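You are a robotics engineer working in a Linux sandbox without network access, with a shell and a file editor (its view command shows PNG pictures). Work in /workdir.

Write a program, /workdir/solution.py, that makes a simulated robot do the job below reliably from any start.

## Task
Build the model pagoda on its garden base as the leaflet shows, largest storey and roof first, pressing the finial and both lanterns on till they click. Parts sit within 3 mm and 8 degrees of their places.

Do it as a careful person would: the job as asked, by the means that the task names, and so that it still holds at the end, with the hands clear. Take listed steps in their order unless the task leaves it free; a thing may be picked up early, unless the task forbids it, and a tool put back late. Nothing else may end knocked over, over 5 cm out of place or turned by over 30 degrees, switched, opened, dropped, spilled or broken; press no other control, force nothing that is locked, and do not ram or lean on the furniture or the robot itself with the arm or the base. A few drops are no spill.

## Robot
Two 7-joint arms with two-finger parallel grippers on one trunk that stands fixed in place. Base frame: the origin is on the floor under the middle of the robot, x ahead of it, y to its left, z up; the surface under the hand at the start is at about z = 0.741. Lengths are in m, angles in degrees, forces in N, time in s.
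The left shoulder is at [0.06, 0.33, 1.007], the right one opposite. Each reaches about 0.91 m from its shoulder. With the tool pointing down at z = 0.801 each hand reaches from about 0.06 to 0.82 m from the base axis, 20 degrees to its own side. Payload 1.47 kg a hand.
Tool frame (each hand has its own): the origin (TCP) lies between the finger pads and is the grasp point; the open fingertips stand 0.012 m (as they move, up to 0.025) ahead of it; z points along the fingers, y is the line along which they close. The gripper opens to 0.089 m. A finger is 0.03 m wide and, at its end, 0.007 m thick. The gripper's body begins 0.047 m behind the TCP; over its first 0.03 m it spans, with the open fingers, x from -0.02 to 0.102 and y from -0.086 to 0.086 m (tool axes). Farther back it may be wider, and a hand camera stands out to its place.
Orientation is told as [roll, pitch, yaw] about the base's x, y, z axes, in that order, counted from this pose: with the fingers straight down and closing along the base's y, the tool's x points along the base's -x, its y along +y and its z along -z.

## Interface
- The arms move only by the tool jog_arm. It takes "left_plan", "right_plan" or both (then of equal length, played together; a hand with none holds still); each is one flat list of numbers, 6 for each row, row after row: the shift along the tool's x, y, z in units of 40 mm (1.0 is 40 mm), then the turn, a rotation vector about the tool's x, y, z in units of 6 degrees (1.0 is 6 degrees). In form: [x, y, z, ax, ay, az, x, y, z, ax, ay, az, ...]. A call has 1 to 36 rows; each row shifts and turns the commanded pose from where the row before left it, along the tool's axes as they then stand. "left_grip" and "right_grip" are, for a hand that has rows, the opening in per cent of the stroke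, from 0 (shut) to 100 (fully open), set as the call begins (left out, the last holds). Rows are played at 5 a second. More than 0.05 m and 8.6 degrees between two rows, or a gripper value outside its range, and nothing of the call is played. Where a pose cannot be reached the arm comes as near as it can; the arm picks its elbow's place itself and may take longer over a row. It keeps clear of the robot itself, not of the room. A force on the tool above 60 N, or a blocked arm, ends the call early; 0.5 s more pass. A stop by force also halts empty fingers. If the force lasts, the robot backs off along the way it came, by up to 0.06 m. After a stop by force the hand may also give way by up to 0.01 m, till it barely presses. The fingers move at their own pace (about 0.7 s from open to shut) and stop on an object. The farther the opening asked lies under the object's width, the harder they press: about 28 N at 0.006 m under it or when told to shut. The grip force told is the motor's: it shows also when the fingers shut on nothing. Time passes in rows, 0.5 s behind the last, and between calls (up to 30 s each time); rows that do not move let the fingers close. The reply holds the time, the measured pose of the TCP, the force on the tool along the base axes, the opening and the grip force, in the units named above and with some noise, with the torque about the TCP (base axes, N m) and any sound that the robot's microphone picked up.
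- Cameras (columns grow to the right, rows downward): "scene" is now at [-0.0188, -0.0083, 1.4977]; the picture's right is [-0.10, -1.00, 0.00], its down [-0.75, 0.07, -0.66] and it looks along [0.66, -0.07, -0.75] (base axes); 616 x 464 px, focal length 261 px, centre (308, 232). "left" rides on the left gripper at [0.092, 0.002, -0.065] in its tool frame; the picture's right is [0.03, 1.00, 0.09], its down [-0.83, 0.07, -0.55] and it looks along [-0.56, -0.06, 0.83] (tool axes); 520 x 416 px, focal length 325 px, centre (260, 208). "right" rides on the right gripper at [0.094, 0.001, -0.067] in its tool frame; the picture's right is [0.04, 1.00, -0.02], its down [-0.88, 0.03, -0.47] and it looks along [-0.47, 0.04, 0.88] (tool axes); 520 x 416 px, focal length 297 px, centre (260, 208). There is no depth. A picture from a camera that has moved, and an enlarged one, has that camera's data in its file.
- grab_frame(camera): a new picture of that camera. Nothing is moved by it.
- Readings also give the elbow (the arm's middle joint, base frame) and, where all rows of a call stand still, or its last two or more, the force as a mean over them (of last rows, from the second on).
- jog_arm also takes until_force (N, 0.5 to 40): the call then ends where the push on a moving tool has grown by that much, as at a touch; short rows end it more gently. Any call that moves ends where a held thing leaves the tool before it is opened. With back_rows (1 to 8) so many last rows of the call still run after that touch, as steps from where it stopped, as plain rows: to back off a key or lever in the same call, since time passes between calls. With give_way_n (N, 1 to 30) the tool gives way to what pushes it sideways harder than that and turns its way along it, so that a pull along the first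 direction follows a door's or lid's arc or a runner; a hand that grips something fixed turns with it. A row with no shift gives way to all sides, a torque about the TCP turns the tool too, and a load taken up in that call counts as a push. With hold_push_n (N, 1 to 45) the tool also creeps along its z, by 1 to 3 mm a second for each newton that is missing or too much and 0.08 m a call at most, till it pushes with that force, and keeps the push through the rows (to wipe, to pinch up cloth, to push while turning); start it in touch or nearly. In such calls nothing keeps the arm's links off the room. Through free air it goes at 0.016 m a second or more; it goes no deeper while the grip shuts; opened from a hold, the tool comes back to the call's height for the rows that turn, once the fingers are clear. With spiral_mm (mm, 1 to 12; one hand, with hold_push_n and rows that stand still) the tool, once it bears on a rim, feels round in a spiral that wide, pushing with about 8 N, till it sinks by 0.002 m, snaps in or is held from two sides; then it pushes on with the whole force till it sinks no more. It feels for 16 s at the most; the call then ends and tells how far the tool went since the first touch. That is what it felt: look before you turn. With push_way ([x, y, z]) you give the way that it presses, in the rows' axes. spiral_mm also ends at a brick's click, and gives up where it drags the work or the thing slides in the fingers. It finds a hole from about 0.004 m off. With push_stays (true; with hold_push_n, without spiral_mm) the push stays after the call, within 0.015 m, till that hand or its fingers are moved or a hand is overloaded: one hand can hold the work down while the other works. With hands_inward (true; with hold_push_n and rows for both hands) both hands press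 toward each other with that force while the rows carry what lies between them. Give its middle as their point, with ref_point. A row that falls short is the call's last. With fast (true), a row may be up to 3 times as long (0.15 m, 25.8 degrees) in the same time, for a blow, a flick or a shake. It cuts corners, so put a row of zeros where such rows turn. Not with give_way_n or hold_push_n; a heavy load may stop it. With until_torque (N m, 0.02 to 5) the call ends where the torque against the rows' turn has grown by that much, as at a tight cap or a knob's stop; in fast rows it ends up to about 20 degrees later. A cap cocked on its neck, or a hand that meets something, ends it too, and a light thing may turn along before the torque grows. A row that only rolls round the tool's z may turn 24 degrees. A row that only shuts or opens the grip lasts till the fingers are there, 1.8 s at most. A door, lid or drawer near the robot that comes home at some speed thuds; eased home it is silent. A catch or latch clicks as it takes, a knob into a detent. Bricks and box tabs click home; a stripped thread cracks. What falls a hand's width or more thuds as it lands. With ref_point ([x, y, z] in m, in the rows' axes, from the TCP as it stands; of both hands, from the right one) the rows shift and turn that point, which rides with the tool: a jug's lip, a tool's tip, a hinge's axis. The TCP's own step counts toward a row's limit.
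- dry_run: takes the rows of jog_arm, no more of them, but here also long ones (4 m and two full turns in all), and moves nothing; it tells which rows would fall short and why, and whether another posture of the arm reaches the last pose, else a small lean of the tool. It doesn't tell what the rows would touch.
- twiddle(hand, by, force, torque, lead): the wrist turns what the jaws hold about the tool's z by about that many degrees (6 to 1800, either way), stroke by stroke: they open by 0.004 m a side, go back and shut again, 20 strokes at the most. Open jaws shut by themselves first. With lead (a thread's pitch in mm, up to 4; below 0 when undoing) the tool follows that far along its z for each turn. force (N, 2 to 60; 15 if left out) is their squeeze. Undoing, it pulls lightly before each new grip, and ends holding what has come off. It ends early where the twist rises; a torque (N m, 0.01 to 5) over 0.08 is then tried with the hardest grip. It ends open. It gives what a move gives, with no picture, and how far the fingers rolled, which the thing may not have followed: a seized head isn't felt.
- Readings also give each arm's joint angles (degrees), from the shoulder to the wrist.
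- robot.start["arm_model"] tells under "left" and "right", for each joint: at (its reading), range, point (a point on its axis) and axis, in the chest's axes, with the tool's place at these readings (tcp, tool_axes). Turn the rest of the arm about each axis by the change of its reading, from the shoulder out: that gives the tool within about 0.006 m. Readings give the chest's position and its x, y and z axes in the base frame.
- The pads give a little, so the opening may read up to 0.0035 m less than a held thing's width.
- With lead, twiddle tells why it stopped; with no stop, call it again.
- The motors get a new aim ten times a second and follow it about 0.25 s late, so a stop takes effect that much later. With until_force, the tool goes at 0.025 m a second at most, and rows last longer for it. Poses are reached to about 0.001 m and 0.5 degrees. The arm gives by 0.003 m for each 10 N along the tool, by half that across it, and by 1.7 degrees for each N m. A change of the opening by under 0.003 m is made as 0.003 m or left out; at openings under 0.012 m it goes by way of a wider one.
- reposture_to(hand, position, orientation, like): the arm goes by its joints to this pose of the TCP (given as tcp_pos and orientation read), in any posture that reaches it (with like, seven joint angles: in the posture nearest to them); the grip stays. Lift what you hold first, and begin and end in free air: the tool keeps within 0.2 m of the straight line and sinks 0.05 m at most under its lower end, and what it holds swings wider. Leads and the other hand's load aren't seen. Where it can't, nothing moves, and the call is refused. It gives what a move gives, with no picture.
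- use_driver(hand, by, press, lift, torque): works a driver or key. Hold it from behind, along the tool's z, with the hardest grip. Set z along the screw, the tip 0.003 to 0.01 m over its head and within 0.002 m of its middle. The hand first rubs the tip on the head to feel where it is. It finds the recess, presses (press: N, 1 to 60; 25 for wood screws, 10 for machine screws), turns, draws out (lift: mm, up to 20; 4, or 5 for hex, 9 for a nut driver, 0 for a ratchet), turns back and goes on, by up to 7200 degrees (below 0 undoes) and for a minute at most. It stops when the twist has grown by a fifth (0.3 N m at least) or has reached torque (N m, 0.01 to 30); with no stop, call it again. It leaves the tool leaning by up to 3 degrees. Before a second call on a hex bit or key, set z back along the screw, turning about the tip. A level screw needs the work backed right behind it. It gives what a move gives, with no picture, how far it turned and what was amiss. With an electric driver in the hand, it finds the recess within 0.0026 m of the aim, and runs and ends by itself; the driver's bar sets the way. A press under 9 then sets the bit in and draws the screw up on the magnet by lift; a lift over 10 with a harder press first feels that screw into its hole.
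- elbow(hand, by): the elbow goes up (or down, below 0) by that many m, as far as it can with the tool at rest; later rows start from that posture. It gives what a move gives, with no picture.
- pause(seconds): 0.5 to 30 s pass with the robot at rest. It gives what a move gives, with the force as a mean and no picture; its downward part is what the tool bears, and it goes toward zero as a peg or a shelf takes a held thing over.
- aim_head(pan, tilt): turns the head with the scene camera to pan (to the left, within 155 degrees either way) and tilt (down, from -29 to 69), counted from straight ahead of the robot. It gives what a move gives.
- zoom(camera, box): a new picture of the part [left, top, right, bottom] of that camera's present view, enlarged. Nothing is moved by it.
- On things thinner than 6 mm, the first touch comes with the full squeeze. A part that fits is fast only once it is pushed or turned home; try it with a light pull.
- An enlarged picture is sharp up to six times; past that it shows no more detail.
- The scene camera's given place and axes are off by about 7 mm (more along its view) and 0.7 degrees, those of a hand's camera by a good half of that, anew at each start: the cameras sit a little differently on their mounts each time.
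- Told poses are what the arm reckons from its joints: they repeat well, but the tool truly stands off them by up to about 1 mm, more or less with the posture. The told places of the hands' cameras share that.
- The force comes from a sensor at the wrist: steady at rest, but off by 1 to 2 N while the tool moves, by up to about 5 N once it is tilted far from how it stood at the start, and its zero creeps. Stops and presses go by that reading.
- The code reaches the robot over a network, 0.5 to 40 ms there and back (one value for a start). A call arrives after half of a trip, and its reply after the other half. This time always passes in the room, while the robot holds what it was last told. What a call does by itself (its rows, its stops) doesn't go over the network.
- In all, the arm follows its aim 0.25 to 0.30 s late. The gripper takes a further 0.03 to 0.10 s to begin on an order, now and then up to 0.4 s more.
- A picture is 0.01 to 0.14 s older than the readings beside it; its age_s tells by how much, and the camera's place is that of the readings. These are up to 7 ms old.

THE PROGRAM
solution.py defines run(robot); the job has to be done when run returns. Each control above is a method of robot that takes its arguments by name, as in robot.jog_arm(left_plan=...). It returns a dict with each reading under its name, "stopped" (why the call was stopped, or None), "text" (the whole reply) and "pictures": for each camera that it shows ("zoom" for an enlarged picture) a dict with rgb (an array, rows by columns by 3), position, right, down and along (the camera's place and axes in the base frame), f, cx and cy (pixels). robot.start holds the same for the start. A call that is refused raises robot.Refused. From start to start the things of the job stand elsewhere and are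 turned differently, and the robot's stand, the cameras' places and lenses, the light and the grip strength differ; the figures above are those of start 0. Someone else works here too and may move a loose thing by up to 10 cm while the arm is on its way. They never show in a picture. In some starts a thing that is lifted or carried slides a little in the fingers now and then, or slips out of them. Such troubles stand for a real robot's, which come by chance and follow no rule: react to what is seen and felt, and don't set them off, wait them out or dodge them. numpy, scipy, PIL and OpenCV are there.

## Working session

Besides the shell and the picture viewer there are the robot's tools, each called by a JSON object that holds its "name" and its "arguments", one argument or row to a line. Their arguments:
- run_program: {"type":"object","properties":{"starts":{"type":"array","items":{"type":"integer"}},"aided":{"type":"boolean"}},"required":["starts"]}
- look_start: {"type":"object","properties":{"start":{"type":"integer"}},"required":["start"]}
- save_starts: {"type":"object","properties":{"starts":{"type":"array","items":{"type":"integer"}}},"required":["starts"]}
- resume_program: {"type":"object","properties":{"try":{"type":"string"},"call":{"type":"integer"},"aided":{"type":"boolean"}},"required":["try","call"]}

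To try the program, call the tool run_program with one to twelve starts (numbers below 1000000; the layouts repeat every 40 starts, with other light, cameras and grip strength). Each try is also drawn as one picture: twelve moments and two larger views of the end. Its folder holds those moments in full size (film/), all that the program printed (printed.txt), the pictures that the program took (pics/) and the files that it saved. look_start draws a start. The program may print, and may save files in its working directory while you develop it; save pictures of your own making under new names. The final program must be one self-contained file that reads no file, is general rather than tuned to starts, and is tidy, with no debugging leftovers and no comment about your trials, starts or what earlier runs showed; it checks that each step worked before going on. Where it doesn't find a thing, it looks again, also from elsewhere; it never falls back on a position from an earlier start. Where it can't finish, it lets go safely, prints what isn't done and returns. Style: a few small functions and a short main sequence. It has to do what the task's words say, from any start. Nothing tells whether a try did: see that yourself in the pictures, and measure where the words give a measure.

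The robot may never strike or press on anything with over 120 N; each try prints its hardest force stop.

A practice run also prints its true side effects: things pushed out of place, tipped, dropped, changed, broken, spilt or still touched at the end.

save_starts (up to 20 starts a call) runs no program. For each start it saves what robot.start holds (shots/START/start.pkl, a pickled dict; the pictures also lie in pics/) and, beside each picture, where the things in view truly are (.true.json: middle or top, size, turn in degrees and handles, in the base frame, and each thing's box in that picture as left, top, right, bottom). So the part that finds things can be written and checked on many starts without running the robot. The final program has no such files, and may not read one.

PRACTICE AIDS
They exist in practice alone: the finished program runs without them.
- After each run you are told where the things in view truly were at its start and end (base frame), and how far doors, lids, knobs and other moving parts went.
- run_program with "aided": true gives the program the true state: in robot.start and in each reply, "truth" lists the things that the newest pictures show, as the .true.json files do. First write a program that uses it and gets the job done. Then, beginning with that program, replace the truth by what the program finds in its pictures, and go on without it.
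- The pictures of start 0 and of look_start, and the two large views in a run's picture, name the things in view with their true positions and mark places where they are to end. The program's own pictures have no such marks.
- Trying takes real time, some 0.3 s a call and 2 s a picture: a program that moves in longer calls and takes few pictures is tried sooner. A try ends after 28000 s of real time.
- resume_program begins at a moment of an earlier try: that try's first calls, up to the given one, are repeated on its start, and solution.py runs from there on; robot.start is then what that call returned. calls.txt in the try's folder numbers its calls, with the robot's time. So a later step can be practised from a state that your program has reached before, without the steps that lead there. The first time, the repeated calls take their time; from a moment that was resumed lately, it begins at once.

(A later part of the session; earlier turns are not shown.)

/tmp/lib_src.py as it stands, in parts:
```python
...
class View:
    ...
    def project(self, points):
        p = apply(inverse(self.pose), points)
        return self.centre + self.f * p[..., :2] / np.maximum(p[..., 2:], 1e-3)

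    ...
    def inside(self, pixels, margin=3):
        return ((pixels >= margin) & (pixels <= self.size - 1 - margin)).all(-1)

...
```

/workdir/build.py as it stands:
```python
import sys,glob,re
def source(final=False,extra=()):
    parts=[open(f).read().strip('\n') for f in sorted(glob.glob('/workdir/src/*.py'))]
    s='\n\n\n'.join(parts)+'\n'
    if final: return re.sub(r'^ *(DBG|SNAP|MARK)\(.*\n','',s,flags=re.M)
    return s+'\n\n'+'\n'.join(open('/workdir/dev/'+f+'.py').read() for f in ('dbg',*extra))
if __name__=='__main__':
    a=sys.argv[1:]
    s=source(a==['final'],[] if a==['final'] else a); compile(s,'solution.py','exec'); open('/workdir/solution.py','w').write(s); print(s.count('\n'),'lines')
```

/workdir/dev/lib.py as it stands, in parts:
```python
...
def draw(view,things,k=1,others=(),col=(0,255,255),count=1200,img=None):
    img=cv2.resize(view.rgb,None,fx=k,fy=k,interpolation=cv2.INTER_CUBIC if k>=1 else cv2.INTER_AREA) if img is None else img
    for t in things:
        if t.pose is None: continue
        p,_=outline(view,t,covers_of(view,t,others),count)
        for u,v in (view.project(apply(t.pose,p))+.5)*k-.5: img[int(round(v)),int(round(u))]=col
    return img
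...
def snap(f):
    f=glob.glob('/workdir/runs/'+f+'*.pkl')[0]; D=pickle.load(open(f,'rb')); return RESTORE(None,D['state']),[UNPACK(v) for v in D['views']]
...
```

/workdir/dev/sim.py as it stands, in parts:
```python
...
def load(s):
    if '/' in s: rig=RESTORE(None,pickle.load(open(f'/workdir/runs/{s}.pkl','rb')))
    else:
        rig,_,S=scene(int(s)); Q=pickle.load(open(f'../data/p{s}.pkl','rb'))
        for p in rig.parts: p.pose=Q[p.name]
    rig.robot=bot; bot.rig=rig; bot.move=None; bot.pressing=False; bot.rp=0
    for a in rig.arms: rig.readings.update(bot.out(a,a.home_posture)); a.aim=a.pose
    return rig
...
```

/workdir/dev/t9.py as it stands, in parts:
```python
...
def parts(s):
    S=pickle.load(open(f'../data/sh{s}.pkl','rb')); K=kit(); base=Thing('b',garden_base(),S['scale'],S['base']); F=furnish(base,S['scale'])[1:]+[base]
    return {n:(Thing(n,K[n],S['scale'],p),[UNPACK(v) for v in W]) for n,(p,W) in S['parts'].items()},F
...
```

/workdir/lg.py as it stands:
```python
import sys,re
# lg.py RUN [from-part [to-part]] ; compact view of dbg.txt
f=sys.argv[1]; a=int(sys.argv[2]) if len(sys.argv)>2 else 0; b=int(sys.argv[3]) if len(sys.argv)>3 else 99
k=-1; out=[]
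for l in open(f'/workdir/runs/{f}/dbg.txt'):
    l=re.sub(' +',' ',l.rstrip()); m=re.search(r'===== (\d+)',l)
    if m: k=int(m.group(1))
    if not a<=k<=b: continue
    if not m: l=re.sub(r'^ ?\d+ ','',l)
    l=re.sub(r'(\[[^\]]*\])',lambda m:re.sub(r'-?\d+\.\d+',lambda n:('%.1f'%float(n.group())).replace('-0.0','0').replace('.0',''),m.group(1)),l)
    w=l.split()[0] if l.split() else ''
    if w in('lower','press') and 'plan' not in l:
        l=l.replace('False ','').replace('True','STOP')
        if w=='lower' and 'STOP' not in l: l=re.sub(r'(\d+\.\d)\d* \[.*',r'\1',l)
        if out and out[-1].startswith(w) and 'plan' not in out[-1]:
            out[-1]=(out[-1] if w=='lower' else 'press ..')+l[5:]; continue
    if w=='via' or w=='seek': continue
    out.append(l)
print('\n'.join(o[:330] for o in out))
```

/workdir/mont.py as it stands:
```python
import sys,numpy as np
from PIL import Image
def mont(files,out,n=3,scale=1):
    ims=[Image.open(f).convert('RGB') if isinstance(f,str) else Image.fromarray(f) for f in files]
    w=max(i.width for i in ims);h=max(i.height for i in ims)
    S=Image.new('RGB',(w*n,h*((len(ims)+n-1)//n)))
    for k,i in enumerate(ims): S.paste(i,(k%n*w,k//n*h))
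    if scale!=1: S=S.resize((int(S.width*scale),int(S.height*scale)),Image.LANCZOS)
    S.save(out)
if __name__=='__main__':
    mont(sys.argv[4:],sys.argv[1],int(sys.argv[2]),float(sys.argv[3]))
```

View /workdir/pics/m.png

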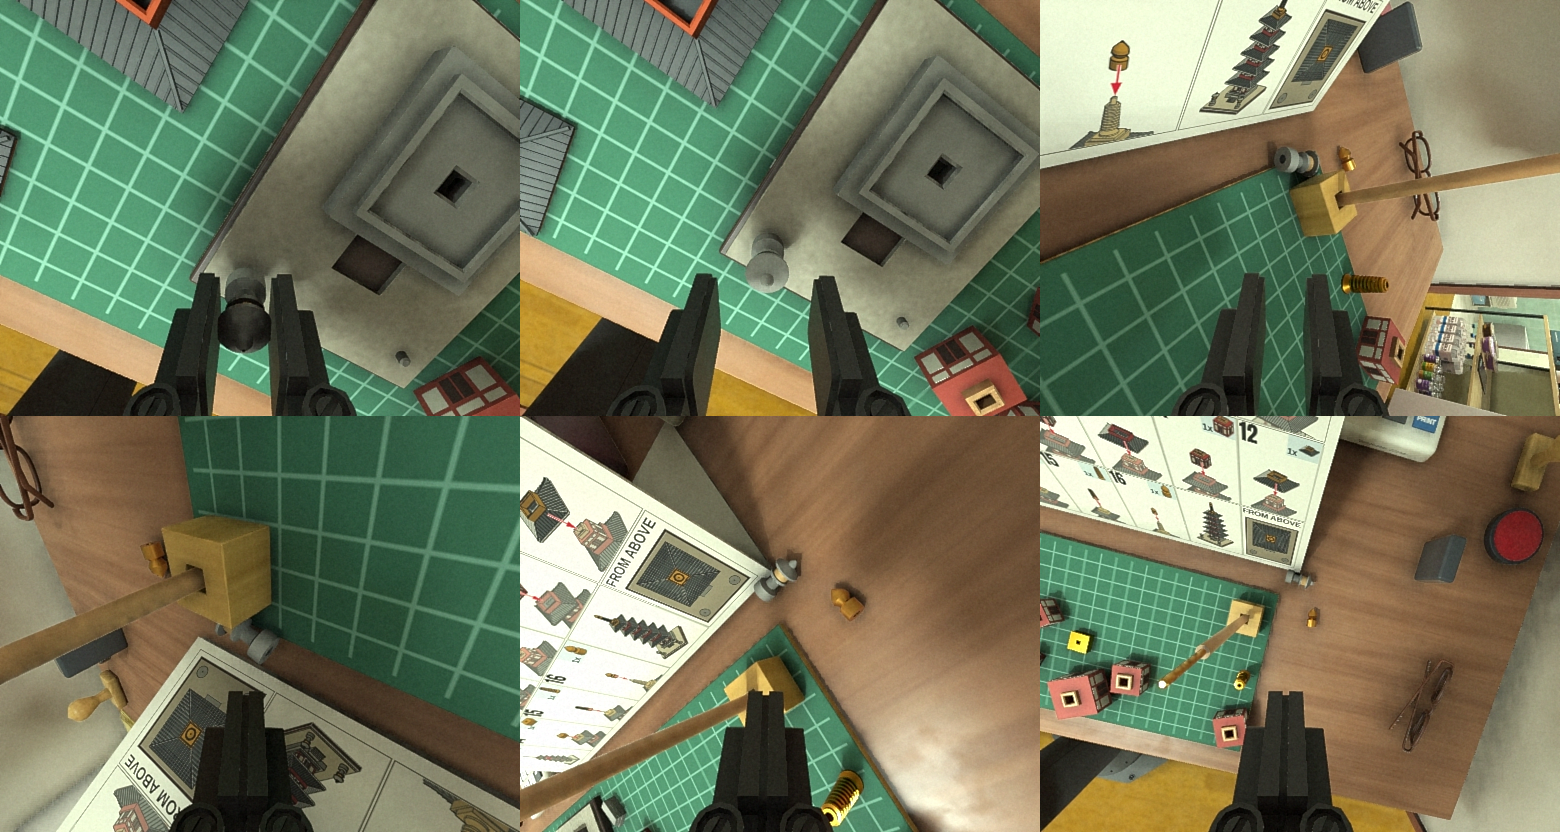

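```bash
cd /workdir && cat src/i_rescue.py
```

```text
# ---------------------------------------------------------------- getting parts out of tight spots

STRIDE = 9 * MM
RANDOM = np.random.default_rng(0)


def by_trial(point, judge):
    """The best of many tool poses with the point between the fingertips, after some rounds of small changes to the good
    ones. The judge tells which of them it keeps, with the room that each leaves, its cost and one more finding."""
    draws, tip = RANDOM.uniform((0, -35, -45, -13, -5, 2), (360, 75, 45, 13, 5, 8), (8000, 6)), shift(z=fingertips(0))
    tools = [frame(point) @ attitude(heading, tilt) @ turn("x", roll) @ frame(np.array(inside) * MM) @ inverse(tip)
             for heading, tilt, roll, *inside in draws]
    for spread in (2, 1.5, 1.2, 0.9, 0.6, 0.4, 0.2, 0):
        tools, room, costs, findings = judge(np.array(tools))
        costs = costs + np.interp(room / MM, (-50, 1, 4), (102, 1, 0))
        k, *_ = order = np.argsort(costs)
        good = order[np.sort(np.unique(np.round(3 * tools[order, :3, :2]), axis=0, return_index=True)[1])[:int(10 + 60 * spread)]]
        best = costs[k] if room[k] > 0.3 * MM else np.inf, tools[k], findings[k]
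        changes = RANDOM.normal(size=(len(good), 25, 6)) * np.repeat([MM, 0.05], 3) * spread * (np.arange(25) > 0)[:, None]
        tools = [tool @ tip @ twist(change) @ inverse(tip) for tool, some in zip(tools[good], changes) for change in some]
    DBG('  trial', best[0], 'room', room[k] * 1000, findings[k] * 1000)
    return best


def best_pinch(rig, part, fixed):
    """Any hold, at two nearly opposite points, that will do to lift a part from among these obstacles."""
    arm, points = nearer_arm(rig, part), np.linspace(*part.points()[part.mesh.edges.T], 16).reshape(-1, 3)
    points = points[np.unique(np.round(points / (1.3 * MM)), axis=0, return_index=True)[1]]

    def centred(tool):
        x, y, z = apply(inverse(tool), points).T
        inset = np.minimum(15 * MM - np.abs(x), fingertips(min(np.ptp(y), OPEN)) - z)
        low, high = y[inset > -MM].min(initial=-MM), y[inset > -MM].max(initial=MM)
        a, b = ((inset > 1.8 * MM) & (np.abs(y - end) < 0.3 * MM) for end in (low, high))
        skew = np.hypot(x[a, None] - x[b], z[a, None] - z[b]).min(initial=1) / (high - low) + (high - low > OPEN - 15 * MM)
        depth = min(inset[a].max(initial=0), inset[b].max(initial=0))
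        return skew, depth, tool @ shift(y=(low + high) / 2), min(high - low, OPEN)

    def judge(tools):
        holds = sorted(map(centred, tools), key=first)
        skews, depths, tools, widths = map(np.array, zip(holds[0], *(hold for hold in holds if hold[0] < 0.3)))
        costs = arm.effort(tools, fixed) + 4 * skews + shallowness(depths)
        return tools, gaps_on_the_way(tools, widths, 2 * MM, fixed).min(1), costs, widths

    cost, tool, width = by_trial(part.centre(), judge)
    return Move(cost, part, arm, inverse(part.pose) @ tool, width)


def plan_fetch(rig, part, shunned=()):
    """How to lift a part out of a tight spot and lay it down on a free one."""
    move, fixed = best_pinch(rig, part, rig.obstacles([part])), rig.obstacles([part])
    spins = np.array([turn("z", spin) for spin in range(0, 360, part.shape.period)])
    rest = max(part.shape.rests, key=lambda rest: (rest[2] @ spins @ part.pose[2]).max())
    stops = [Place(rig.mat, resting(part, spot, yaw, rest) @ spin, drop=drop * MM)
             for spot in free_spots(rig, part, shunned) for yaw in range(0, 360, 30) for drop in (0, 2, 5)
             for spin in (spins if rest[2, 2] < 1 else spins[:1])]
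    if not stops:
        return cheapest([])
    tools = np.array([stop.pose(stop.drop) for stop in stops]) @ move.tool
    costs = move.arm.effort(tools, fixed) + crowding(tools, move.width, 4 * MM, fixed) + [stop.drop / (2 * MM) for stop in stops]
    costs += [apart(stop.pose(), part.pose)[1] / 400 + abs(stop.offset[1, 2]) for stop in stops]
    return replace(move, cost=move.cost + 0.1 * costs.min(), place=stops[costs.argmin()])


def plan_clearing(rig, part):
    """How to lay aside the loose part that is most in the way of getting at this one."""
    others = [other for other in rig.loose() if other is not part and not other.long]
    wish = best_pinch(rig, part, rig.obstacles([part, *others]))
    tool = part.pose @ wish.tool
    gap, other = min([(gaps_on_the_way(tool[None], wish.width, 2 * MM, other.pose @ other.boxes).min(), other)
                      for other in others], key=first, default=(1, None))
    if gap > 2 * MM:
        return cheapest([])
    move = plan_fetch(rig, other, tool @ hand_boxes(wish.width))
    return replace(move, cost=move.cost + wish.cost + 1)


def gains_along(rig, part, way):
    """How much nearer a part comes to more room with each stride that it can slide this way."""
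    fixed, floor = rig.obstacles([part]), rig.mat.pose[2, 3]
    tops, strides = fixed[:, 2, 3] + np.abs(fixed[:, 2, :3]).sum(1), np.array([frame(way * k * STRIDE) for k in range(10)])
    gaps, spots = clearances(strides[:, None] @ part.pose @ part.boxes, fixed, 0.12), part.centre() + strides[:, :3, 3]
    free = (gaps > np.minimum(gaps[0], 4 * MM) - 1.5 * MM)[:, tops > part.centre()[2] - 4 * MM].all(1)
    free &= apply(inverse(rig.mat.pose), spots)[:, 0] > (-0.07 if way[0] < 0.2 else -1)
    near = np.clip(1 - gaps / np.clip(2 * (tops - floor), 0.02, 0.12), 0, 1)[:, tops > floor + MM]
    cramped = (near ** 2).sum(1) + 0.2 * ~on_mat(rig.mat, spots, 0)
    counts = 1 + np.flatnonzero(np.logical_and.accumulate(free[1:]))
    return np.maximum.accumulate(((cramped[0] - cramped[counts]) / counts)[::-1])[::-1] * counts


def best_shove(rig, part, way, gains):
    """How the shut fingers can come down behind a part and shove it this way, and how far."""
    arm, fixed = nearer_arm(rig, part), rig.obstacles([part])

    def judge(tools):
        x, y, z = ((part.centre() - tools[:, None, :3, 3]) @ tools[:, :3, :3])[:, 0].T
        tools = tools[(np.abs(x) < 13.5 * MM) & (np.abs(y) < 5.5 * MM) & (z < fingertips(0) - 1.5 * MM)]
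        starts, touching = frame(way * ((part.points() - part.centre()) @ way).min()) @ tools, np.ones(len(tools), bool)
        while touching.any():
            starts[touching] = frame(-way * 2.5 * MM) @ starts[touching]
            touching[touching] = gaps_on_the_way(starts[touching], 0, 0, part.pose @ part.boxes).min(1) < 0.5 * MM
        rooms = np.tile(gaps_on_the_way(starts, 0, 0, fixed).min(1), (len(gains), 1))
        for k in range(len(gains)):
            going = rooms[k] > (-5 * MM if k < 2 else 0)
            moved = frame(way * (k + 1) * STRIDE) @ starts[going, None] @ hand_boxes(0)
            rooms[k:, going] = np.minimum(rooms[k, going], clearances(moved, fixed, 4 * MM).min(1))
        last = np.maximum((rooms > MM).sum(0) - 1, 1)
        costs = 0.8 + 0.4 / np.maximum(gains[last], 0.01) + arm.effort(tools, fixed)
        return tools, rooms[last, range(len(last))], costs, np.c_[(starts - tools)[:, :3, 3] @ way, (last + 1) * STRIDE]

    cost, tool, (start, length) = by_trial(part.centre(), judge)
    return Move(cost, part, arm, inverse(part.pose) @ frame(way * start) @ tool, 0, push=way * length)


def plan_nudge(rig, part):
    """The best shove along any of a few unlike ways that promise a part more room."""
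    ways, moves = [(rig.mat.pose @ turn("z", degrees))[:3, 0] for degrees in range(0, 360, 15)], []
    for way, gains in sorted(((way, gains_along(rig, part, way)) for way in ways), key=lambda one: -one[1].max(initial=0)):
        if gains[1:].max(initial=0) > 0.1 and len(moves) < 3 and all(angle(way, move.push) > 50 for move in moves):
            moves.append(best_shove(rig, part, way, gains))
    return cheapest(moves)


def plan_rescue(rig, part, mishaps):
    """The next move toward freeing a part; the more often gripping it went wrong, the sooner it is shoved."""
    moves = [plan_fetch(rig, part)]
    moves[0].cost += mishaps
    if moves[0].cost > 1.6:
        moves += [plan_clearing(rig, part), plan_nudge(rig, part)]
    DBG('  rescue', [move.cost for move in moves])
    return cheapest(moves)
```

```bash
cd /workdir && python3 - <<'E'
import json,glob
for s in (0,40,80,1000):
    T={}
    for f in glob.glob(f'shots/{s}/pics/*.true.json'):
        d=json.load(open(f))
        for t in (d if isinstance(d,list) else d['things']): T[t['name'],tuple(t.get('centre',t.get('middle',())))]=t
    print(s,[k for k in T if 'lantern' in k[0] or 'leaf' in k[0] or 'finial' in k[0]])
print(sorted({k[0] for k in T}))
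E
grep -n "lantern" runs/038_start0/dbg.txt | head -12 | cut -c1-160; python3 lg.py 038_start7 8 8 | grep -v "presence\|^down\|^via\|^base" | cut -c1-200 | head -40
```

```text
0 [('spire finial', (0.664, -0.566, 0.747)), ('stone lantern', (0.643, -0.306, 0.767))]
40 [('spire finial', (0.664, -0.553, 0.747)), ('stone lantern', (0.643, -0.305, 0.767))]
80 [('spire finial', (0.664, -0.555, 0.747)), ('stone lantern', (0.643, -0.305, 0.767))]
1000 [('spire finial', (0.664, -0.563, 0.747)), ('stone lantern', (0.643, -0.305, 0.767))]
['heart pillar', 'pagoda roof', 'pagoda storey', 'ringed spire', 'spire block', 'spire finial', 'stone lantern', 'stone stair']
25: 470   seek [643.67 -305.32 748.14] [left lantern <642.9 -305.5 748.1 y-0.3 t0.0>] [0.57 0.57 0.27]
26: 487   seek [686.18 -465.72 748.16] [left lantern <686.9 -458.8 755.8 y-111.4 t84.9>] [0.39 0.39 0.27]
43: 596 survey [left lantern right lantern stair storey 1 roof 1 storey 2 roof 2 storey 3 roof 3 storey 4 roof 4 storey 5 roof 5 pillar spire block ringed spire
72: 653 ===== 0 left lantern call 115 t 150.400
74: 689 inspect left lantern 0.541 <643.0 -305.2 748.2 y75.2 t0.1>
75: 714   plan left lantern 0.410 [0.60 0.41] [0.40 0.40]
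76: 714 move left lantern right 0.410 tool <-1.1 1.9 40.2 y-60.0 t170.0> to <531.8 -44.4 761.5 y89.5 t0.0>
100: 823 ===== 1 right lantern call 180 t 258.100
101: 832 inspect right lantern 0.543 <687.0 -459.0 756.2 y-112.4 t85.8>
102: 839   plan right lantern inf [inf inf] [0.41 0.41]
109: 897 nudge right lantern 2.179 <681.8 -431.5 776.7 y179.1 t138.2> [11.24 -43.57 0.01]
114: 992 inspect right lantern 0.312 <705.8 -511.9 725.9 y89.1 t63.6>
1472 ===== 8 roof 3 call 570 t 747.500
inspect roof 3 0.644 <565.4 143.9 751.1 y80.9 t0.1>
plan roof 3 1.061 [0.9 1] [1.1 1]
move roof 3 right 1.061 tool <0.0 0.0 35.2 y0.0 t180.0> to <640.8 -38.5 879.8 y-4.8 t0.0>
hover 0.494 <566.4 144.2 751.5 y80.9 t0.1> <565.5 144.1 821.3 y81.0 t179.9>
gripped 41.354 41.300 17.2000 [0 0.2 -0.2]
!! 593 reposture_to [[heard thud]] stopped (right hand): the held thing left the tool; the commanded pose is now the measured one
mishap the right arm did not get where it should: stopped (right hand): the held thing left the tool; the commanded pose is now the measured one 34.300 <635.2 -6.7 942.6 y11.0 t0.3>
TROUBLE the right arm did not get where it should: stopped (right hand): the held thing left the tool; the commanded pose is now the measured one
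survey [roof 3] missing [roof 3]
askew roof 3 0.227 <636.9 -26.9 795.9 y-3.6 t17.4>
askew roof 3 0.223 <642.5 -34.8 778.4 y85.7 t15.5>
askew roof 3 0.245 <651.4 -31.0 809.4 y-5.2 t6.1>
askew roof 3 0.192 <644.5 -37.5 772.9 y-3.7 t11.5>
askew roof 3 0.205 <646.3 -29.7 811.6 y82.7 t14.9>
askew roof 3 0.260 <646.1 -28.1 799.2 y-4.6 t13.6>
survey [roof 3] missing [roof 3]
askew roof 3 0.108 <643.8 -28.9 793.4 y85.7 t17.8>
askew roof 3 0.180 <645.1 -29.6 815.0 y-5.0 t13.6>
askew roof 3 0.189 <634.8 -29.1 801.4 y91.2 t15.8>
askew roof 3 0.328 <633.4 -29.3 807.6 y-4.3 t0.5>
askew roof 3 0.104 <649.6 -36.8 816.3 y-2.7 t23.2>
askew roof 3 0.201 <633.1 127.2 775.7 y55.2 t29.9>
survey [roof 3] missing [roof 3]
TROUBLE the roof 3 is not to be found
survey [roof 3] missing [roof 3]
askew roof 3 0.194 <648.4 -27.8 812.7 y88.6 t11.6>
askew roof 3 0.201 <633.7 -38.3 799.6 y-9.1 t9.1>
askew roof 3 0.180 <640.6 -22.6 800.3 y-4.0 t37.8>
askew roof 3 0.167 <648.5 -26.5 813.6 y0.6 t13.8>
askew roof 3 0.305 <634.3 -29.0 806.5 y-4.1 t2.5>
askew roof 3 0.310 <633.5 -29.9 807.6 y85.6 t0.2>
survey [roof 3] missing [roof 3]
askew roof 3 0.099 <647.8 -29.0 793.3 y-4.5 t18.3>
askew roof 3 0.242 <648.9 -30.3 809.8 y83.7 t11.2>
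askew roof 3 0.174 <645.8 -29.3 815.2 y-4.8 t12.6>
askew roof 3 0.183 <645.4 -28.9 818.1 y-4.3 t11.3>
askew roof 3 0.173 <637.5 -21.9 804.7 y2.8 t28.5>
askew roof 3 0.237 <631.0 -30.9 815.6 y82.6 t16.7>
survey [roof 3] missing [roof 3]
```

```bash
cd /workdir && cat src/g_survey.py
```

```text
# ---------------------------------------------------------------- finding the parts

ABSENT, FAINT, SURE = 0.2, 0.26, 0.42      # scores of a match


def on_mat(mat, points, margin=5 * MM):
    return (np.abs(apply(inverse(mat.pose), points))[..., :2] < mat.mesh.high[:2] - margin).all(-1)


def step_under(base, points):
    """How high the garden base's ground or plinth stands under each point."""
    within = [(np.abs(apply(np.linalg.inv(base.pose @ step), points))[:, :2] < 1).all(1) for step in base.boxes[:2]]
    return (np.transpose(within) * 2 * base.boxes[:2, 2, 3]).max(1, keepdims=True)


def under(rig, thing):
    return np.r_[thing.centre()[:2], rig.mat.pose[2, 3]]


def hint(rig, part, views, tried):
    """The spot over which the part's colour stands out most, leaving out what is known or was tried."""
    total, seen, step = 0, 0, 2 * MM
    for view in map(copy.copy, views):
        view.rgb = view.rgb.copy()
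        for thing in rig.standing():
            cv2.fillConvexPoly(view.rgb, cv2.convexHull(np.int32(view.project(thing.points()).clip(-9999, 9999))), 0)
        rgb, points = plan_view(view, rig.base.pose @ shift(z=4 * MM), (-0.205, 0.1), (-0.64, 0.64), step)
        shown, tints = rgb.any(2), hues(view, rgb)[..., :2]
        desk = np.median(np.r_[tints[5:22][shown[5:22]], [(0.25, -0.27)]], 0)
        unlike_desk = 1 - np.exp(-((tints - desk) ** 2).sum(2) / 0.2 ** 2)
        total, seen = total + likeness(view, rgb, [part.shape.colour])[..., 0] * unlike_desk * shown, seen + shown
    spread = 0.3 * min(part.radius, 0.05) / step
    near, along = (cv2.GaussianBlur(total / (seen + 0.5), (0, 0), k * spread, sigmaY=spread) for k in (1, 5))
    contrast = (near - 0.9 * along) * (1.2 + on_mat(rig.mat, points, -5 * MM))
    for spot in tried:
        contrast[np.linalg.norm((points - spot)[..., :2], axis=2) < 0.8 * part.radius] = 0
    return points.reshape(-1, 3)[contrast.argmax()] - UP * 4 * MM


def resting(part, spot, yaw, rest):
    """The pose of a part that rests with its centre over a spot."""
    pose = turn("z", yaw) @ rest @ frame(-part.middle)
    return frame(spot - UP * apply(pose, part.mesh.points)[:, 2].min()) @ pose


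def unlike_yaws(part, rest, step):
    """Turns about the vertical, in such steps, at each of which a resting part looks different."""
    return np.arange(0, 360 if rest[2, 2] < 1 else 1 if part.shape.period == ROUND else part.shape.period, step)


def settle(rig, part, views, spreads=(3, 3, 3, 6, 6, 6), without=(), pivot=None):
    """Fits a part to the views and tells how well they bear it out."""
    others = [thing for thing in rig.things if thing not in without]
    pivot = frame(part.centre()) if pivot is None else pivot
    return certainty(part, fit([(part, pivot, spreads)], views, others), others)


def guess(rig, part, views, spot, without=()):
    """The score and the pose at which the views best show a part resting near a spot."""
    size = min(part.radius / 22, 3 * MM)
    others, flat = [thing for thing in rig.things if thing not in without], ball(0.85 * part.radius, size)
    offsets = np.concatenate([flat + UP * step_under(rig.base, spot + flat)]
                             + [flat[~on_mat(rig.mat, spot + flat)] - UP * drop * MM for drop in (3.5, 7)])
    rough, fine = [], []
    for rest in part.shape.rests:
        for _, yaws in itertools.groupby(unlike_yaws(part, rest, 200 * size / part.radius), lambda yaw: yaw // 90):
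            rough.append(match(part, views, [resting(part, spot, yaw, rest) for yaw in yaws], offsets, size, others))
    for rival in (part.at(pose) for score, pose in rough if score > 0.8 * max(rough, key=first)[0]):
        spreads = (3, 3, 0.5, 0.2, 0.2, 6) if on_mat(rig.mat, rival.centre()) else (3, 3, 2, 5, 5, 6)
        fine.append((settle(rig, rival, views, spreads, without), rival.pose))
    return max(fine, key=first)


def guess_askew(rig, part, views, pose, without=()):
    """The score and the pose at which the views best show a part lying at any slant and height near a pose."""
    found, others = part.at(pose), [thing for thing in rig.things if thing not in without]
    for sway, size in ((15, part.radius / 16), (6, part.radius / 30)):
        poses = [about(found, twist(np.radians([0, 0, 0, *turns]))) for turns in ball(2.3 * sway, sway, 2 * sway)]
        offsets = ball(0.6 * sway * size, size, 0.6 * sway * size)
        found.pose = match(found, views, poses, offsets, min(size, 4 * MM), others)[1]
    return 0.9 * settle(rig, found, views, without=without), found.pose


def guess_upright_pillar(rig, part, views):
    """The score and the pose at which the views best show both edges of the pillar's shaft, standing up."""
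    feet = rig.holder.pose[:3, 3] + ball(0.14, 1.5 * MM)
    points, total, count = feet[:, None] + np.linspace(40, 190, 10)[:, None] * UP * part.mm, 0, 4
    for view in views:
        table = cv2.dilate(edge_strengths(view.tones), np.ones((3, 3)))
        run = view.project(points + UP * MM) - view.project(points)
        way = np.round(np.arctan2(run[..., 0], -run[..., 1]) / np.pi * WAYS).astype(int) % WAYS
        aside = unit(np.cross(UP, points - view.pose[:3, 3])) * part.mesh.high[0]
        pixels = np.round(view.project([points + aside, points - aside])).astype(int)
        inside, (u, v) = view.inside(pixels).all(0), np.moveaxis(pixels.clip(0, view.size - 1), -1, 0)
        total, count = total + (np.sqrt(table[v, u, way].prod(0)) * inside).sum(1), count + inside.sum(1)
    foot = feet[(total / count).argmax()]
    found = part.at(frame(foot - UP * 7 * MM * (not on_mat(rig.mat, foot, 0))))
    return settle(rig, found, views, (2, 2, 1, 0.5, 0.5, 1)), found.pose


def weighed(rig, part, score, pose):
    """A find; it counts less far from the mat, on the garden base, or where a close look has shown no such part."""
    centre = apply(pose, part.middle)
    doubted = any(old.shape.colour == part.shape.colour and old.radius == part.radius
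                  and np.linalg.norm(old.centre() - centre) < 25 * MM for old in rig.doubted)
    likely = on_mat(rig.mat, centre, -0.07) and not step_under(rig.base, [centre]).any()
    return score * (1 if likely else 0.8) * (0.75 if doubted else 1), pose, part


def allot(finds, known):
    """Gives each part its likeliest pose, without putting two things in one place; tells the scores."""
    scores = {}
    for score, pose, part in sorted(finds, key=first, reverse=True):
        if part not in scores:
            part.pose = None
            if score > FAINT and all(np.linalg.norm(apply(pose, part.middle) - other.centre())
                                     > 0.35 * (part.radius + other.radius) for other in (*scores, *known)):
                part.pose, scores[part] = pose, score
    return list(scores.values())


def search(rig, parts, views, thorough):
    """Looks for these parts in the views, colour by colour: where they were last and where the colour shows;
    a thorough search also looks all over the garden base, and for parts that lie askew."""
    known = [part for part in rig.parts if part.pose is not None]
    on_base = [apply(rig.base.pose, np.array([x, y, 0]) * MM) for x in range(-92, 60, 24) for y in range(-60, 61, 24)]
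    for colour, long in (("slate", 0), ("orange", 0), ("stone", 0), ("gold", 1), ("gold", 0)):
        wanted, tried = [part for part in parts if (part.shape.colour, part.long) == (colour, long)], []
        finds = [weighed(rig, part, *guess_upright_pillar(rig, part, views)) for part in wanted if long]
        last = [rig.last_seen[part] for part in wanted if part in rig.last_seen]

        def unsure():
            return sum(score > (FAINT if long else SURE) for score in allot(finds, known)) < len(wanted)

        DBG('  pillar', *finds[0][:2]) if finds else 0
        for spot in [under(rig, old) for old in last] + [None] * (len(wanted) + 6) + on_base * (thorough and not long):
            if unsure():
                tried.append(hint(rig, wanted[-1], views, tried) if spot is None else spot)
                finds += [weighed(rig, part, *guess(rig, part, views, tried[-1], wanted)) for part in wanted]
                DBG('  seek', tried[-1] * 1000, *[(f[2].name, f[1]) for f in [max(finds[-len(wanted):], key=first)]], [f[0] for f in finds[-len(wanted):]])
        for _, pose, part in sorted((find for find in finds if find[0] < SURE), key=first, reverse=True)[:6 * thorough]:
            if unsure():
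                finds.append(weighed(rig, part, *guess_askew(rig, part, views, pose, wanted)))
                DBG('  askew', part.name, *finds[-1][:2])
        allot(finds, known)


def overview(arm, spots):
    """Views from high above spots of this arm's half of the mat."""
    mat, views = arm.rig.mat, []
    arm.other.retire()
    for x, y in spots:
        spot = apply(mat.pose, (x, y * arm.side, 0))
        poses = [arm.looking_at(spot, attitude(bearing(mat.pose[:3, 0]), tilt), distance, -5)
                 for distance in (0.38, 0.42, 0.46, 0.5) for tilt in (40, 50)]
        for pose in arm.within_reach(poses)[:1]:
            arm.travel(pose)
            arm.grip(OPEN)
            views.append(arm.camera.doubled())
    return views


def survey(rig, needed):
    """Looks for the needed part and for newly missing ones, and again from elsewhere while any stays missing."""
    views = []
    for spots in (((0, 0.17), (0, 0.37)), ((-0.08, 0.07), (-0.07, 0.28)), ((0.04, 0.24), (0.02, 0.5))):
        if missing := [part for part in rig.parts if part.pose is None and (part is needed or part not in rig.unfound)]:
            again = bool(views)
            views += [view for arm in rig.arms for view in overview(arm, spots)]
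            search(rig, missing, views, again)
            SNAP('survey', views[-4:], rig.parts, rig)
            DBG('survey', [part.name for part in missing], 'missing', [part.name for part in missing if part.pose is None])
    rig.unfound = [part for part in rig.parts if part.pose is None]
    if needed.pose is None:
        raise Trouble(f"the {needed.name} is not to be found")
```

```bash
cd /workdir/dev && ls ../runs/038_start7 | grep survey | grep pkl | tr '\n' ' '; python3 - <<'E'
from lib import *
f=sorted(glob.glob('../runs/038_start7/s*_survey*.pkl'))[3]
rig,V=snap(f[8:-4])
T=pickle.load(open('../runs/038_start7/endtruth.pkl','rb'))
for t in T:
    if 'roof' in t['name']: print({k:t[k] for k in t if k!='box'})
ims=[]
for v in V:
    c=v.project(np.array([.638,.11,.769]))
    if v.inside(c): ims.append(cv2.resize(cv2.getRectSubPix(v.rgb,(420,330),tuple(c)),None,fx=1.5,fy=1.5))
mont(ims,'../pics/m.png',3,1)
E
```

```text
s001_survey_finial.pkl s047_survey_finial.pkl s048_survey_finial.pkl s049_survey_finial.pkl s050_survey_finial.pkl s051_survey_finial.pkl s052_survey_finial.pkl s053_survey_finial.pkl s054_survey_finial.pkl s055_survey_finial.pkl s056_survey_finial.pkl s057_survey_finial.pkl s058_survey_finial.pkl s059_survey_finial.pkl s060_survey_finial.pkl s061_survey_finial.pkl s062_survey_finial.pkl s063_survey_finial.pkl s064_survey_finial.pkl {'name': 'pagoda roof', 'centre': [0.641, -0.038, 0.816], 'size': [0.097, 0.097, 0.02], 'yaw': -94.0, 'tilt': 0, 'foot_top_z': [0.807, 0.826]}
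{'name': 'pagoda roof', 'centre': [0.641, -0.039, 0.853], 'size': [0.09, 0.09, 0.02], 'yaw': 86.0, 'tilt': 0, 'foot_top_z': [0.843, 0.863]}
{'name': 'pagoda roof', 'centre': [0.638, 0.126, 0.769], 'size': [0.082, 0.082, 0.02], 'yaw': -35.0, 'tilt': 150, 'foot_top_z': [0.74, 0.798]}
{'name': 'pagoda roof', 'centre': [0.729, 0.392, 0.758], 'size': [0.075, 0.075, 0.02], 'yaw': 12.0, 'tilt': 6, 'foot_top_z': [0.743, 0.773]}
{'name': 'pagoda roof', 'centre': [0.656, 0.089, 0.76], 'size': [0.067, 0.067, 0.02], 'yaw': -114.0, 'tilt': 0, 'foot_top_z': [0.751, 0.77]}
```

View /workdir/pics/m.png

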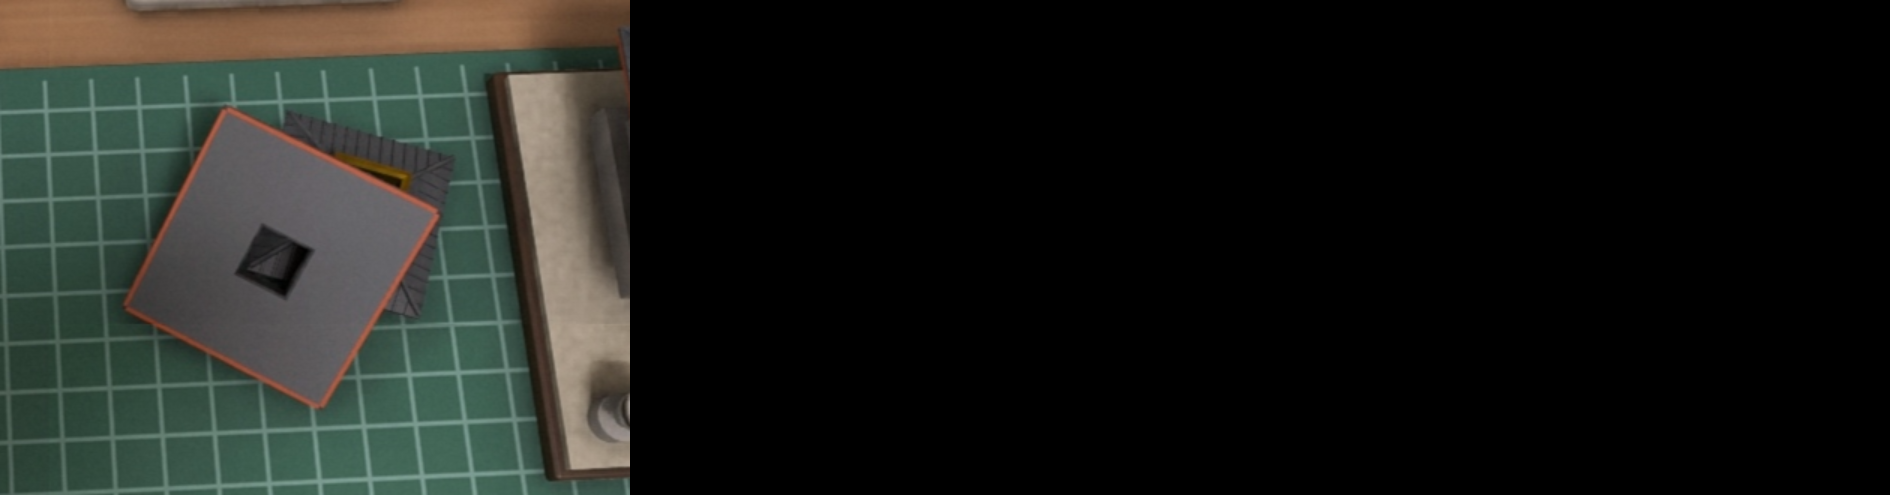

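```bash
cd /workdir && for s in 10 11 13 36 6 9 3 37 39 8; do echo "--- $s"; python3 lg.py 038_start$s | grep -E "=====|mishap|STOP|OTHER|refused|pop|thud|nudge |TROUBLE there" | awk '/=====/{h=$3" "$4" "$5; next}{print (h?"["h"] ":"") $0; h=""}' | sed 's/the commanded pose is now the measured one//; s/did not get where it should: stopped//' | cut -c1-170 | head -12; done
```

```text
--- 10
[1 right lantern] lower STOP [-0.2 0.1] 1.505 [0.1 -0.2 1.2]
[2 stair call] lower STOP [0.5 -0.9] 4.220 [-0.4 0 0.6] STOP [1.4 -0.6] 4.433 [0 -0.4 0.4] STOP [0.5 2.4] 4.296 [0 -0.3 0.5] STOP [-0.6 -0.6] 4.178 [0.3 0 1]
[6 roof 2] mishap the fingers do not hold the roof 2 as they should 40.300 <696.1 114.5 798.4 y1.2 t0.2>
--- 11
[1 right lantern] nudge right lantern 1.880 <702.7 -350.6 771.4 y-148.3 t143.6> [-6.1 -35.5 0]
[7 storey 3] OTHER POSTURE [8.3 -2.4 12.8 149.1 36.6 19.9 -67.2] [41.8 1.4 3 140.4 -12.6 48.3 5.9] [19.1 1.6 25.8 140.2 -13.5 48.7 6.5]
[8 roof 3] OTHER POSTURE [-43.7 10.7 2.6 142.5 60.4 70.7 -92.9] [6.7 -2 0 139.7 0.2 42.2 -15.8] [-13.9 -1.9 20.6 139.3 1.4 42.6 -16.7]
[13 pillar call] OTHER POSTURE [31.4 7.1 -8.2 112.7 -63.2 73.7 55.1] [-4.3 0.2 -0.1 108.2 -2.5 41.6 3.7] [12.8 0.1 -17.3 108.3 -2.6 41.6 3.5]
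OTHER POSTURE [12.8 0.1 -17.3 108.3 -2.6 41.6 3.5] [-4.4 1.4 -0.2 113.5 -2.9 35.2 4.1] [12.5 1.4 -17.2 113.5 -2.4 35.2 3.5]
[16 finial call] nudge finial 1.704 <619.3 -343.1 772.1 y32.6 t177.2> [-13.8 -79.8 0]
mishap the fingers do not hold the finial as they should 6.400 <521.7 144.0 771.6 y-175.2 t91.9>
--- 13
[0 left lantern] mishap the left lantern is no longer where it was 33.500 <609.9 -339.6 752.0 y79.3 t0.2>
[1 right lantern] nudge right lantern 1.453 <657.7 -491.9 784.5 y-56.4 t128.8> [-32.5 74.2 0]
nudge right lantern 1.209 <657.2 -486.6 785.1 y88.9 t146.4> [-32.5 74.2 0]
nudge right lantern 1.247 <657.8 -482.9 785.1 y94.6 t150.3> [-32.5 74.2 0]
refused left <567.9 -210.4 884.9 y23.0 t137.8> [55.1 29.8 1.9 121.4 66 -50.8 -29.2] [44.4 38.6 4.5 92.7 40.5 9.8 29.9] reposture_to was refused: it found no way there; no
OTHER POSTURE [55.1 29.8 1.9 121.4 66 -50.8 -29.2] [44.4 38.6 4.5 92.7 40.5 9.8 29.9] [57.1 39.6 -11.3 90.3 59.4 15.7 18.4]
lower STOP [-0.1 0.1] 4.877 [-0.3 0.3 -0.7] STOP [0.5 0.4] 4.777 [-0.1 0.5 -0.5] [-0.4 -0.6] 1.9
[2 stair call] lower STOP [0.1 -1.1] 3.962 [0 0.3 -0.6] STOP [0.4 0.8] 6.493 [-0.6 0.2 -1.3] [-0.1 0.5] 1.5
[9 storey 4] OTHER POSTURE [22.6 4.1 -9.2 137.2 -29.6 58.5 35.3] [-8.6 -0.6 0 134.2 -0.3 46.5 -14.9] [10 -0.7 -18.5 134.1 -1 46.6 -14.5]
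[13 pillar call] lower STOP [-1.1 1.4] 8.746 [0.9 1.5 -1] [-0.2 1] 2.2
--- 36
[7 storey 3] mishap the fingers met something on their way to the storey 3 54.700 <555.6 -118.5 753.8 y77.5 t0.2>
[10 roof 4] mishap the fingers do not hold the roof 4 as they should 29.200 <568.3 179.4 792.1 y68.3 t0.2>
[13 pillar call] OTHER POSTURE [17.7 -0.4 17.9 156.4 14.3 -50.9 -67.6] [36.7 -1.1 0.6 158.8 10.6 -58 -64] [18.7 -1 18.8 158.8 11.1 -58.2 -63.9]
--- 6
[1 right lantern] mishap the fingers do not hold the right lantern as they should 31.200 <682.8 -426.3 740.1 y-95.9 t85.8>
mishap the right arm  (right hand): the held thing left the tool;  30.500 <617.2 -168.8 832.2 y-16.3 t79.9>
nudge right lantern 1.477 <657.5 -165.6 783.5 y-0.1 t172.0> [-34 -29.5 0]
[2 stair call] lower STOP [-0.8 0.2] 3.600 [0.2 -0.6 0.6] [0.2 0.3] 1.8
[3 storey 1] OTHER POSTURE [51.8 13.7 -2 138.6 -60.9 70.4 91.7] [3.1 -1.9 0 136.8 -0.1 45.2 39.4] [21.9 -1.9 -18.6 136.7 -1.2 45.4 40.3]
[5 storey 2] OTHER POSTURE [8.5 -3.7 1.4 150.9 35.2 19.4 -65.4] [35.7 0.5 -2.4 141.6 -12.2 47.9 5.7] [17.4 0.7 16 141.4 -12.8 48.1 6.1]
[9 storey 4] OTHER POSTURE [42.4 14.3 -3.5 138.8 -60.9 69.9 92.3] [-7.8 -1.4 0 137.5 -0.1 44 -1] [10.5 -1.4 -18.2 137.3 -0.6 44.3 -0.6]
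[12 roof 5] lower STOP [-0.2 0.1] 2.071 [0.2 -0.4 0.2]
mishap the fingers do not hold the roof 5 as they should 19.700 <607.3 -121.9 944.4 y86.1 t0.1>
--- 9
[2 stair call] lower STOP [0.1 0.1] 3.646 [-0.3 0.8 -0.2] STOP [0.8 0.4] 6.346 [-1.1 1.1 -0.3] [0.4 0.1] 1.0
[16 finial call] mishap the fingers do not hold the finial as they should 18.000 <634.8 -510.1 755.9 y168.9 t92.0>
--- 3
--- 37
--- 39
[1 right lantern] refused right <609.9 -5.6 887.0 y13.8 t150.5> [30.5 16.2 5.4 135.6 70.5 -42.2 -33.1] [26.5 23.9 1.4 107.5 35.1 28.3 -18.2] reposture_to was refused: it 
lower STOP [-0.4 -0.4] 4.413 [-0.9 -0.4 -0.3] STOP [-0.2 0.3] 4.778 [-0.7 -0.2 -0.1] [0 -0.2] 1.1
[14 spire block] OTHER POSTURE [11.4 -1.5 -4.5 139 25.3 28.6 -58.3] [52.9 1.7 -4 145.7 -22.7 57.7 19.9] [31.9 2 17 145.4 -23.4 58.1 20.4]
OTHER POSTURE [56.5 6.7 -2.3 145.1 -35.8 62.6 39.6] [16.7 -0.7 1.1 139.9 -0.2 40.8 -25.7] [34.2 -0.6 -16.4 139.9 -0.4 40.6 -25.6]
--- 8
[2 stair call] nudge stair 1.433 <611.0 -470.3 781.3 y56.1 t151.8> [-14.6 79.7 0]
[4 roof 1] lower STOP [-0.5 -0.8] 4.287 [-0.1 -0.1 0.1] STOP [0.1 0.2] 5.187 [-0.6 -0.5 0.4] STOP [0.2 0.1] 4.876 [-0.5 -0.7 0.4] STOP [-0.1 -0.1] 4.588 [-0.1 -0.3 -0.2]
[5 storey 2] refused right <455.7 -403.1 845.9 y-8.2 t160.0> [-6.8 36.3 -5.8 137.4 -68 -80.7 -52.8] [-9.7 -9.6 -0.6 158.4 3.1 11.3 -5] reposture_to was refused: it found 
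```

```bash
cd /workdir && grep -n "stopped\|as much" runs/038_start0/calls.txt | head -5 | cut -c1-300; sed -n 248,254p runs/038_start0/calls.txt | cut -c1-250; cd dev; F=$(ls ../runs/038_start0 | grep hover_rightl | grep pkl | sed -n '2p;3p;5p' | cut -c1-4 | sed 's/^/038_start0\//'); python3 - $F 038_start0/s016 038_start0/s022 <<'E'
from lib import *
ims=[]
for f in sys.argv[1:]:
    rig,V=snap(f); print(f,_N)
    ims+=[draw(v,[rig.parts[1],rig.mat,rig.holder],1,rig.things,count=300) for v in V]
mont(ims,'../pics/m.png',4,1)
E
```

```text
248 437.8 s pause
249 437.8 s grab_frame
250 437.8 s zoom
251 440.1 s reposture_to
252 441.9 s reposture_to
253 442.9 s reposture_to
254 443.9 s reposture_toTraceback (most recent call last):
  File "<stdin>", line 4, in <module>
NameError: name '_N' is not defined
```

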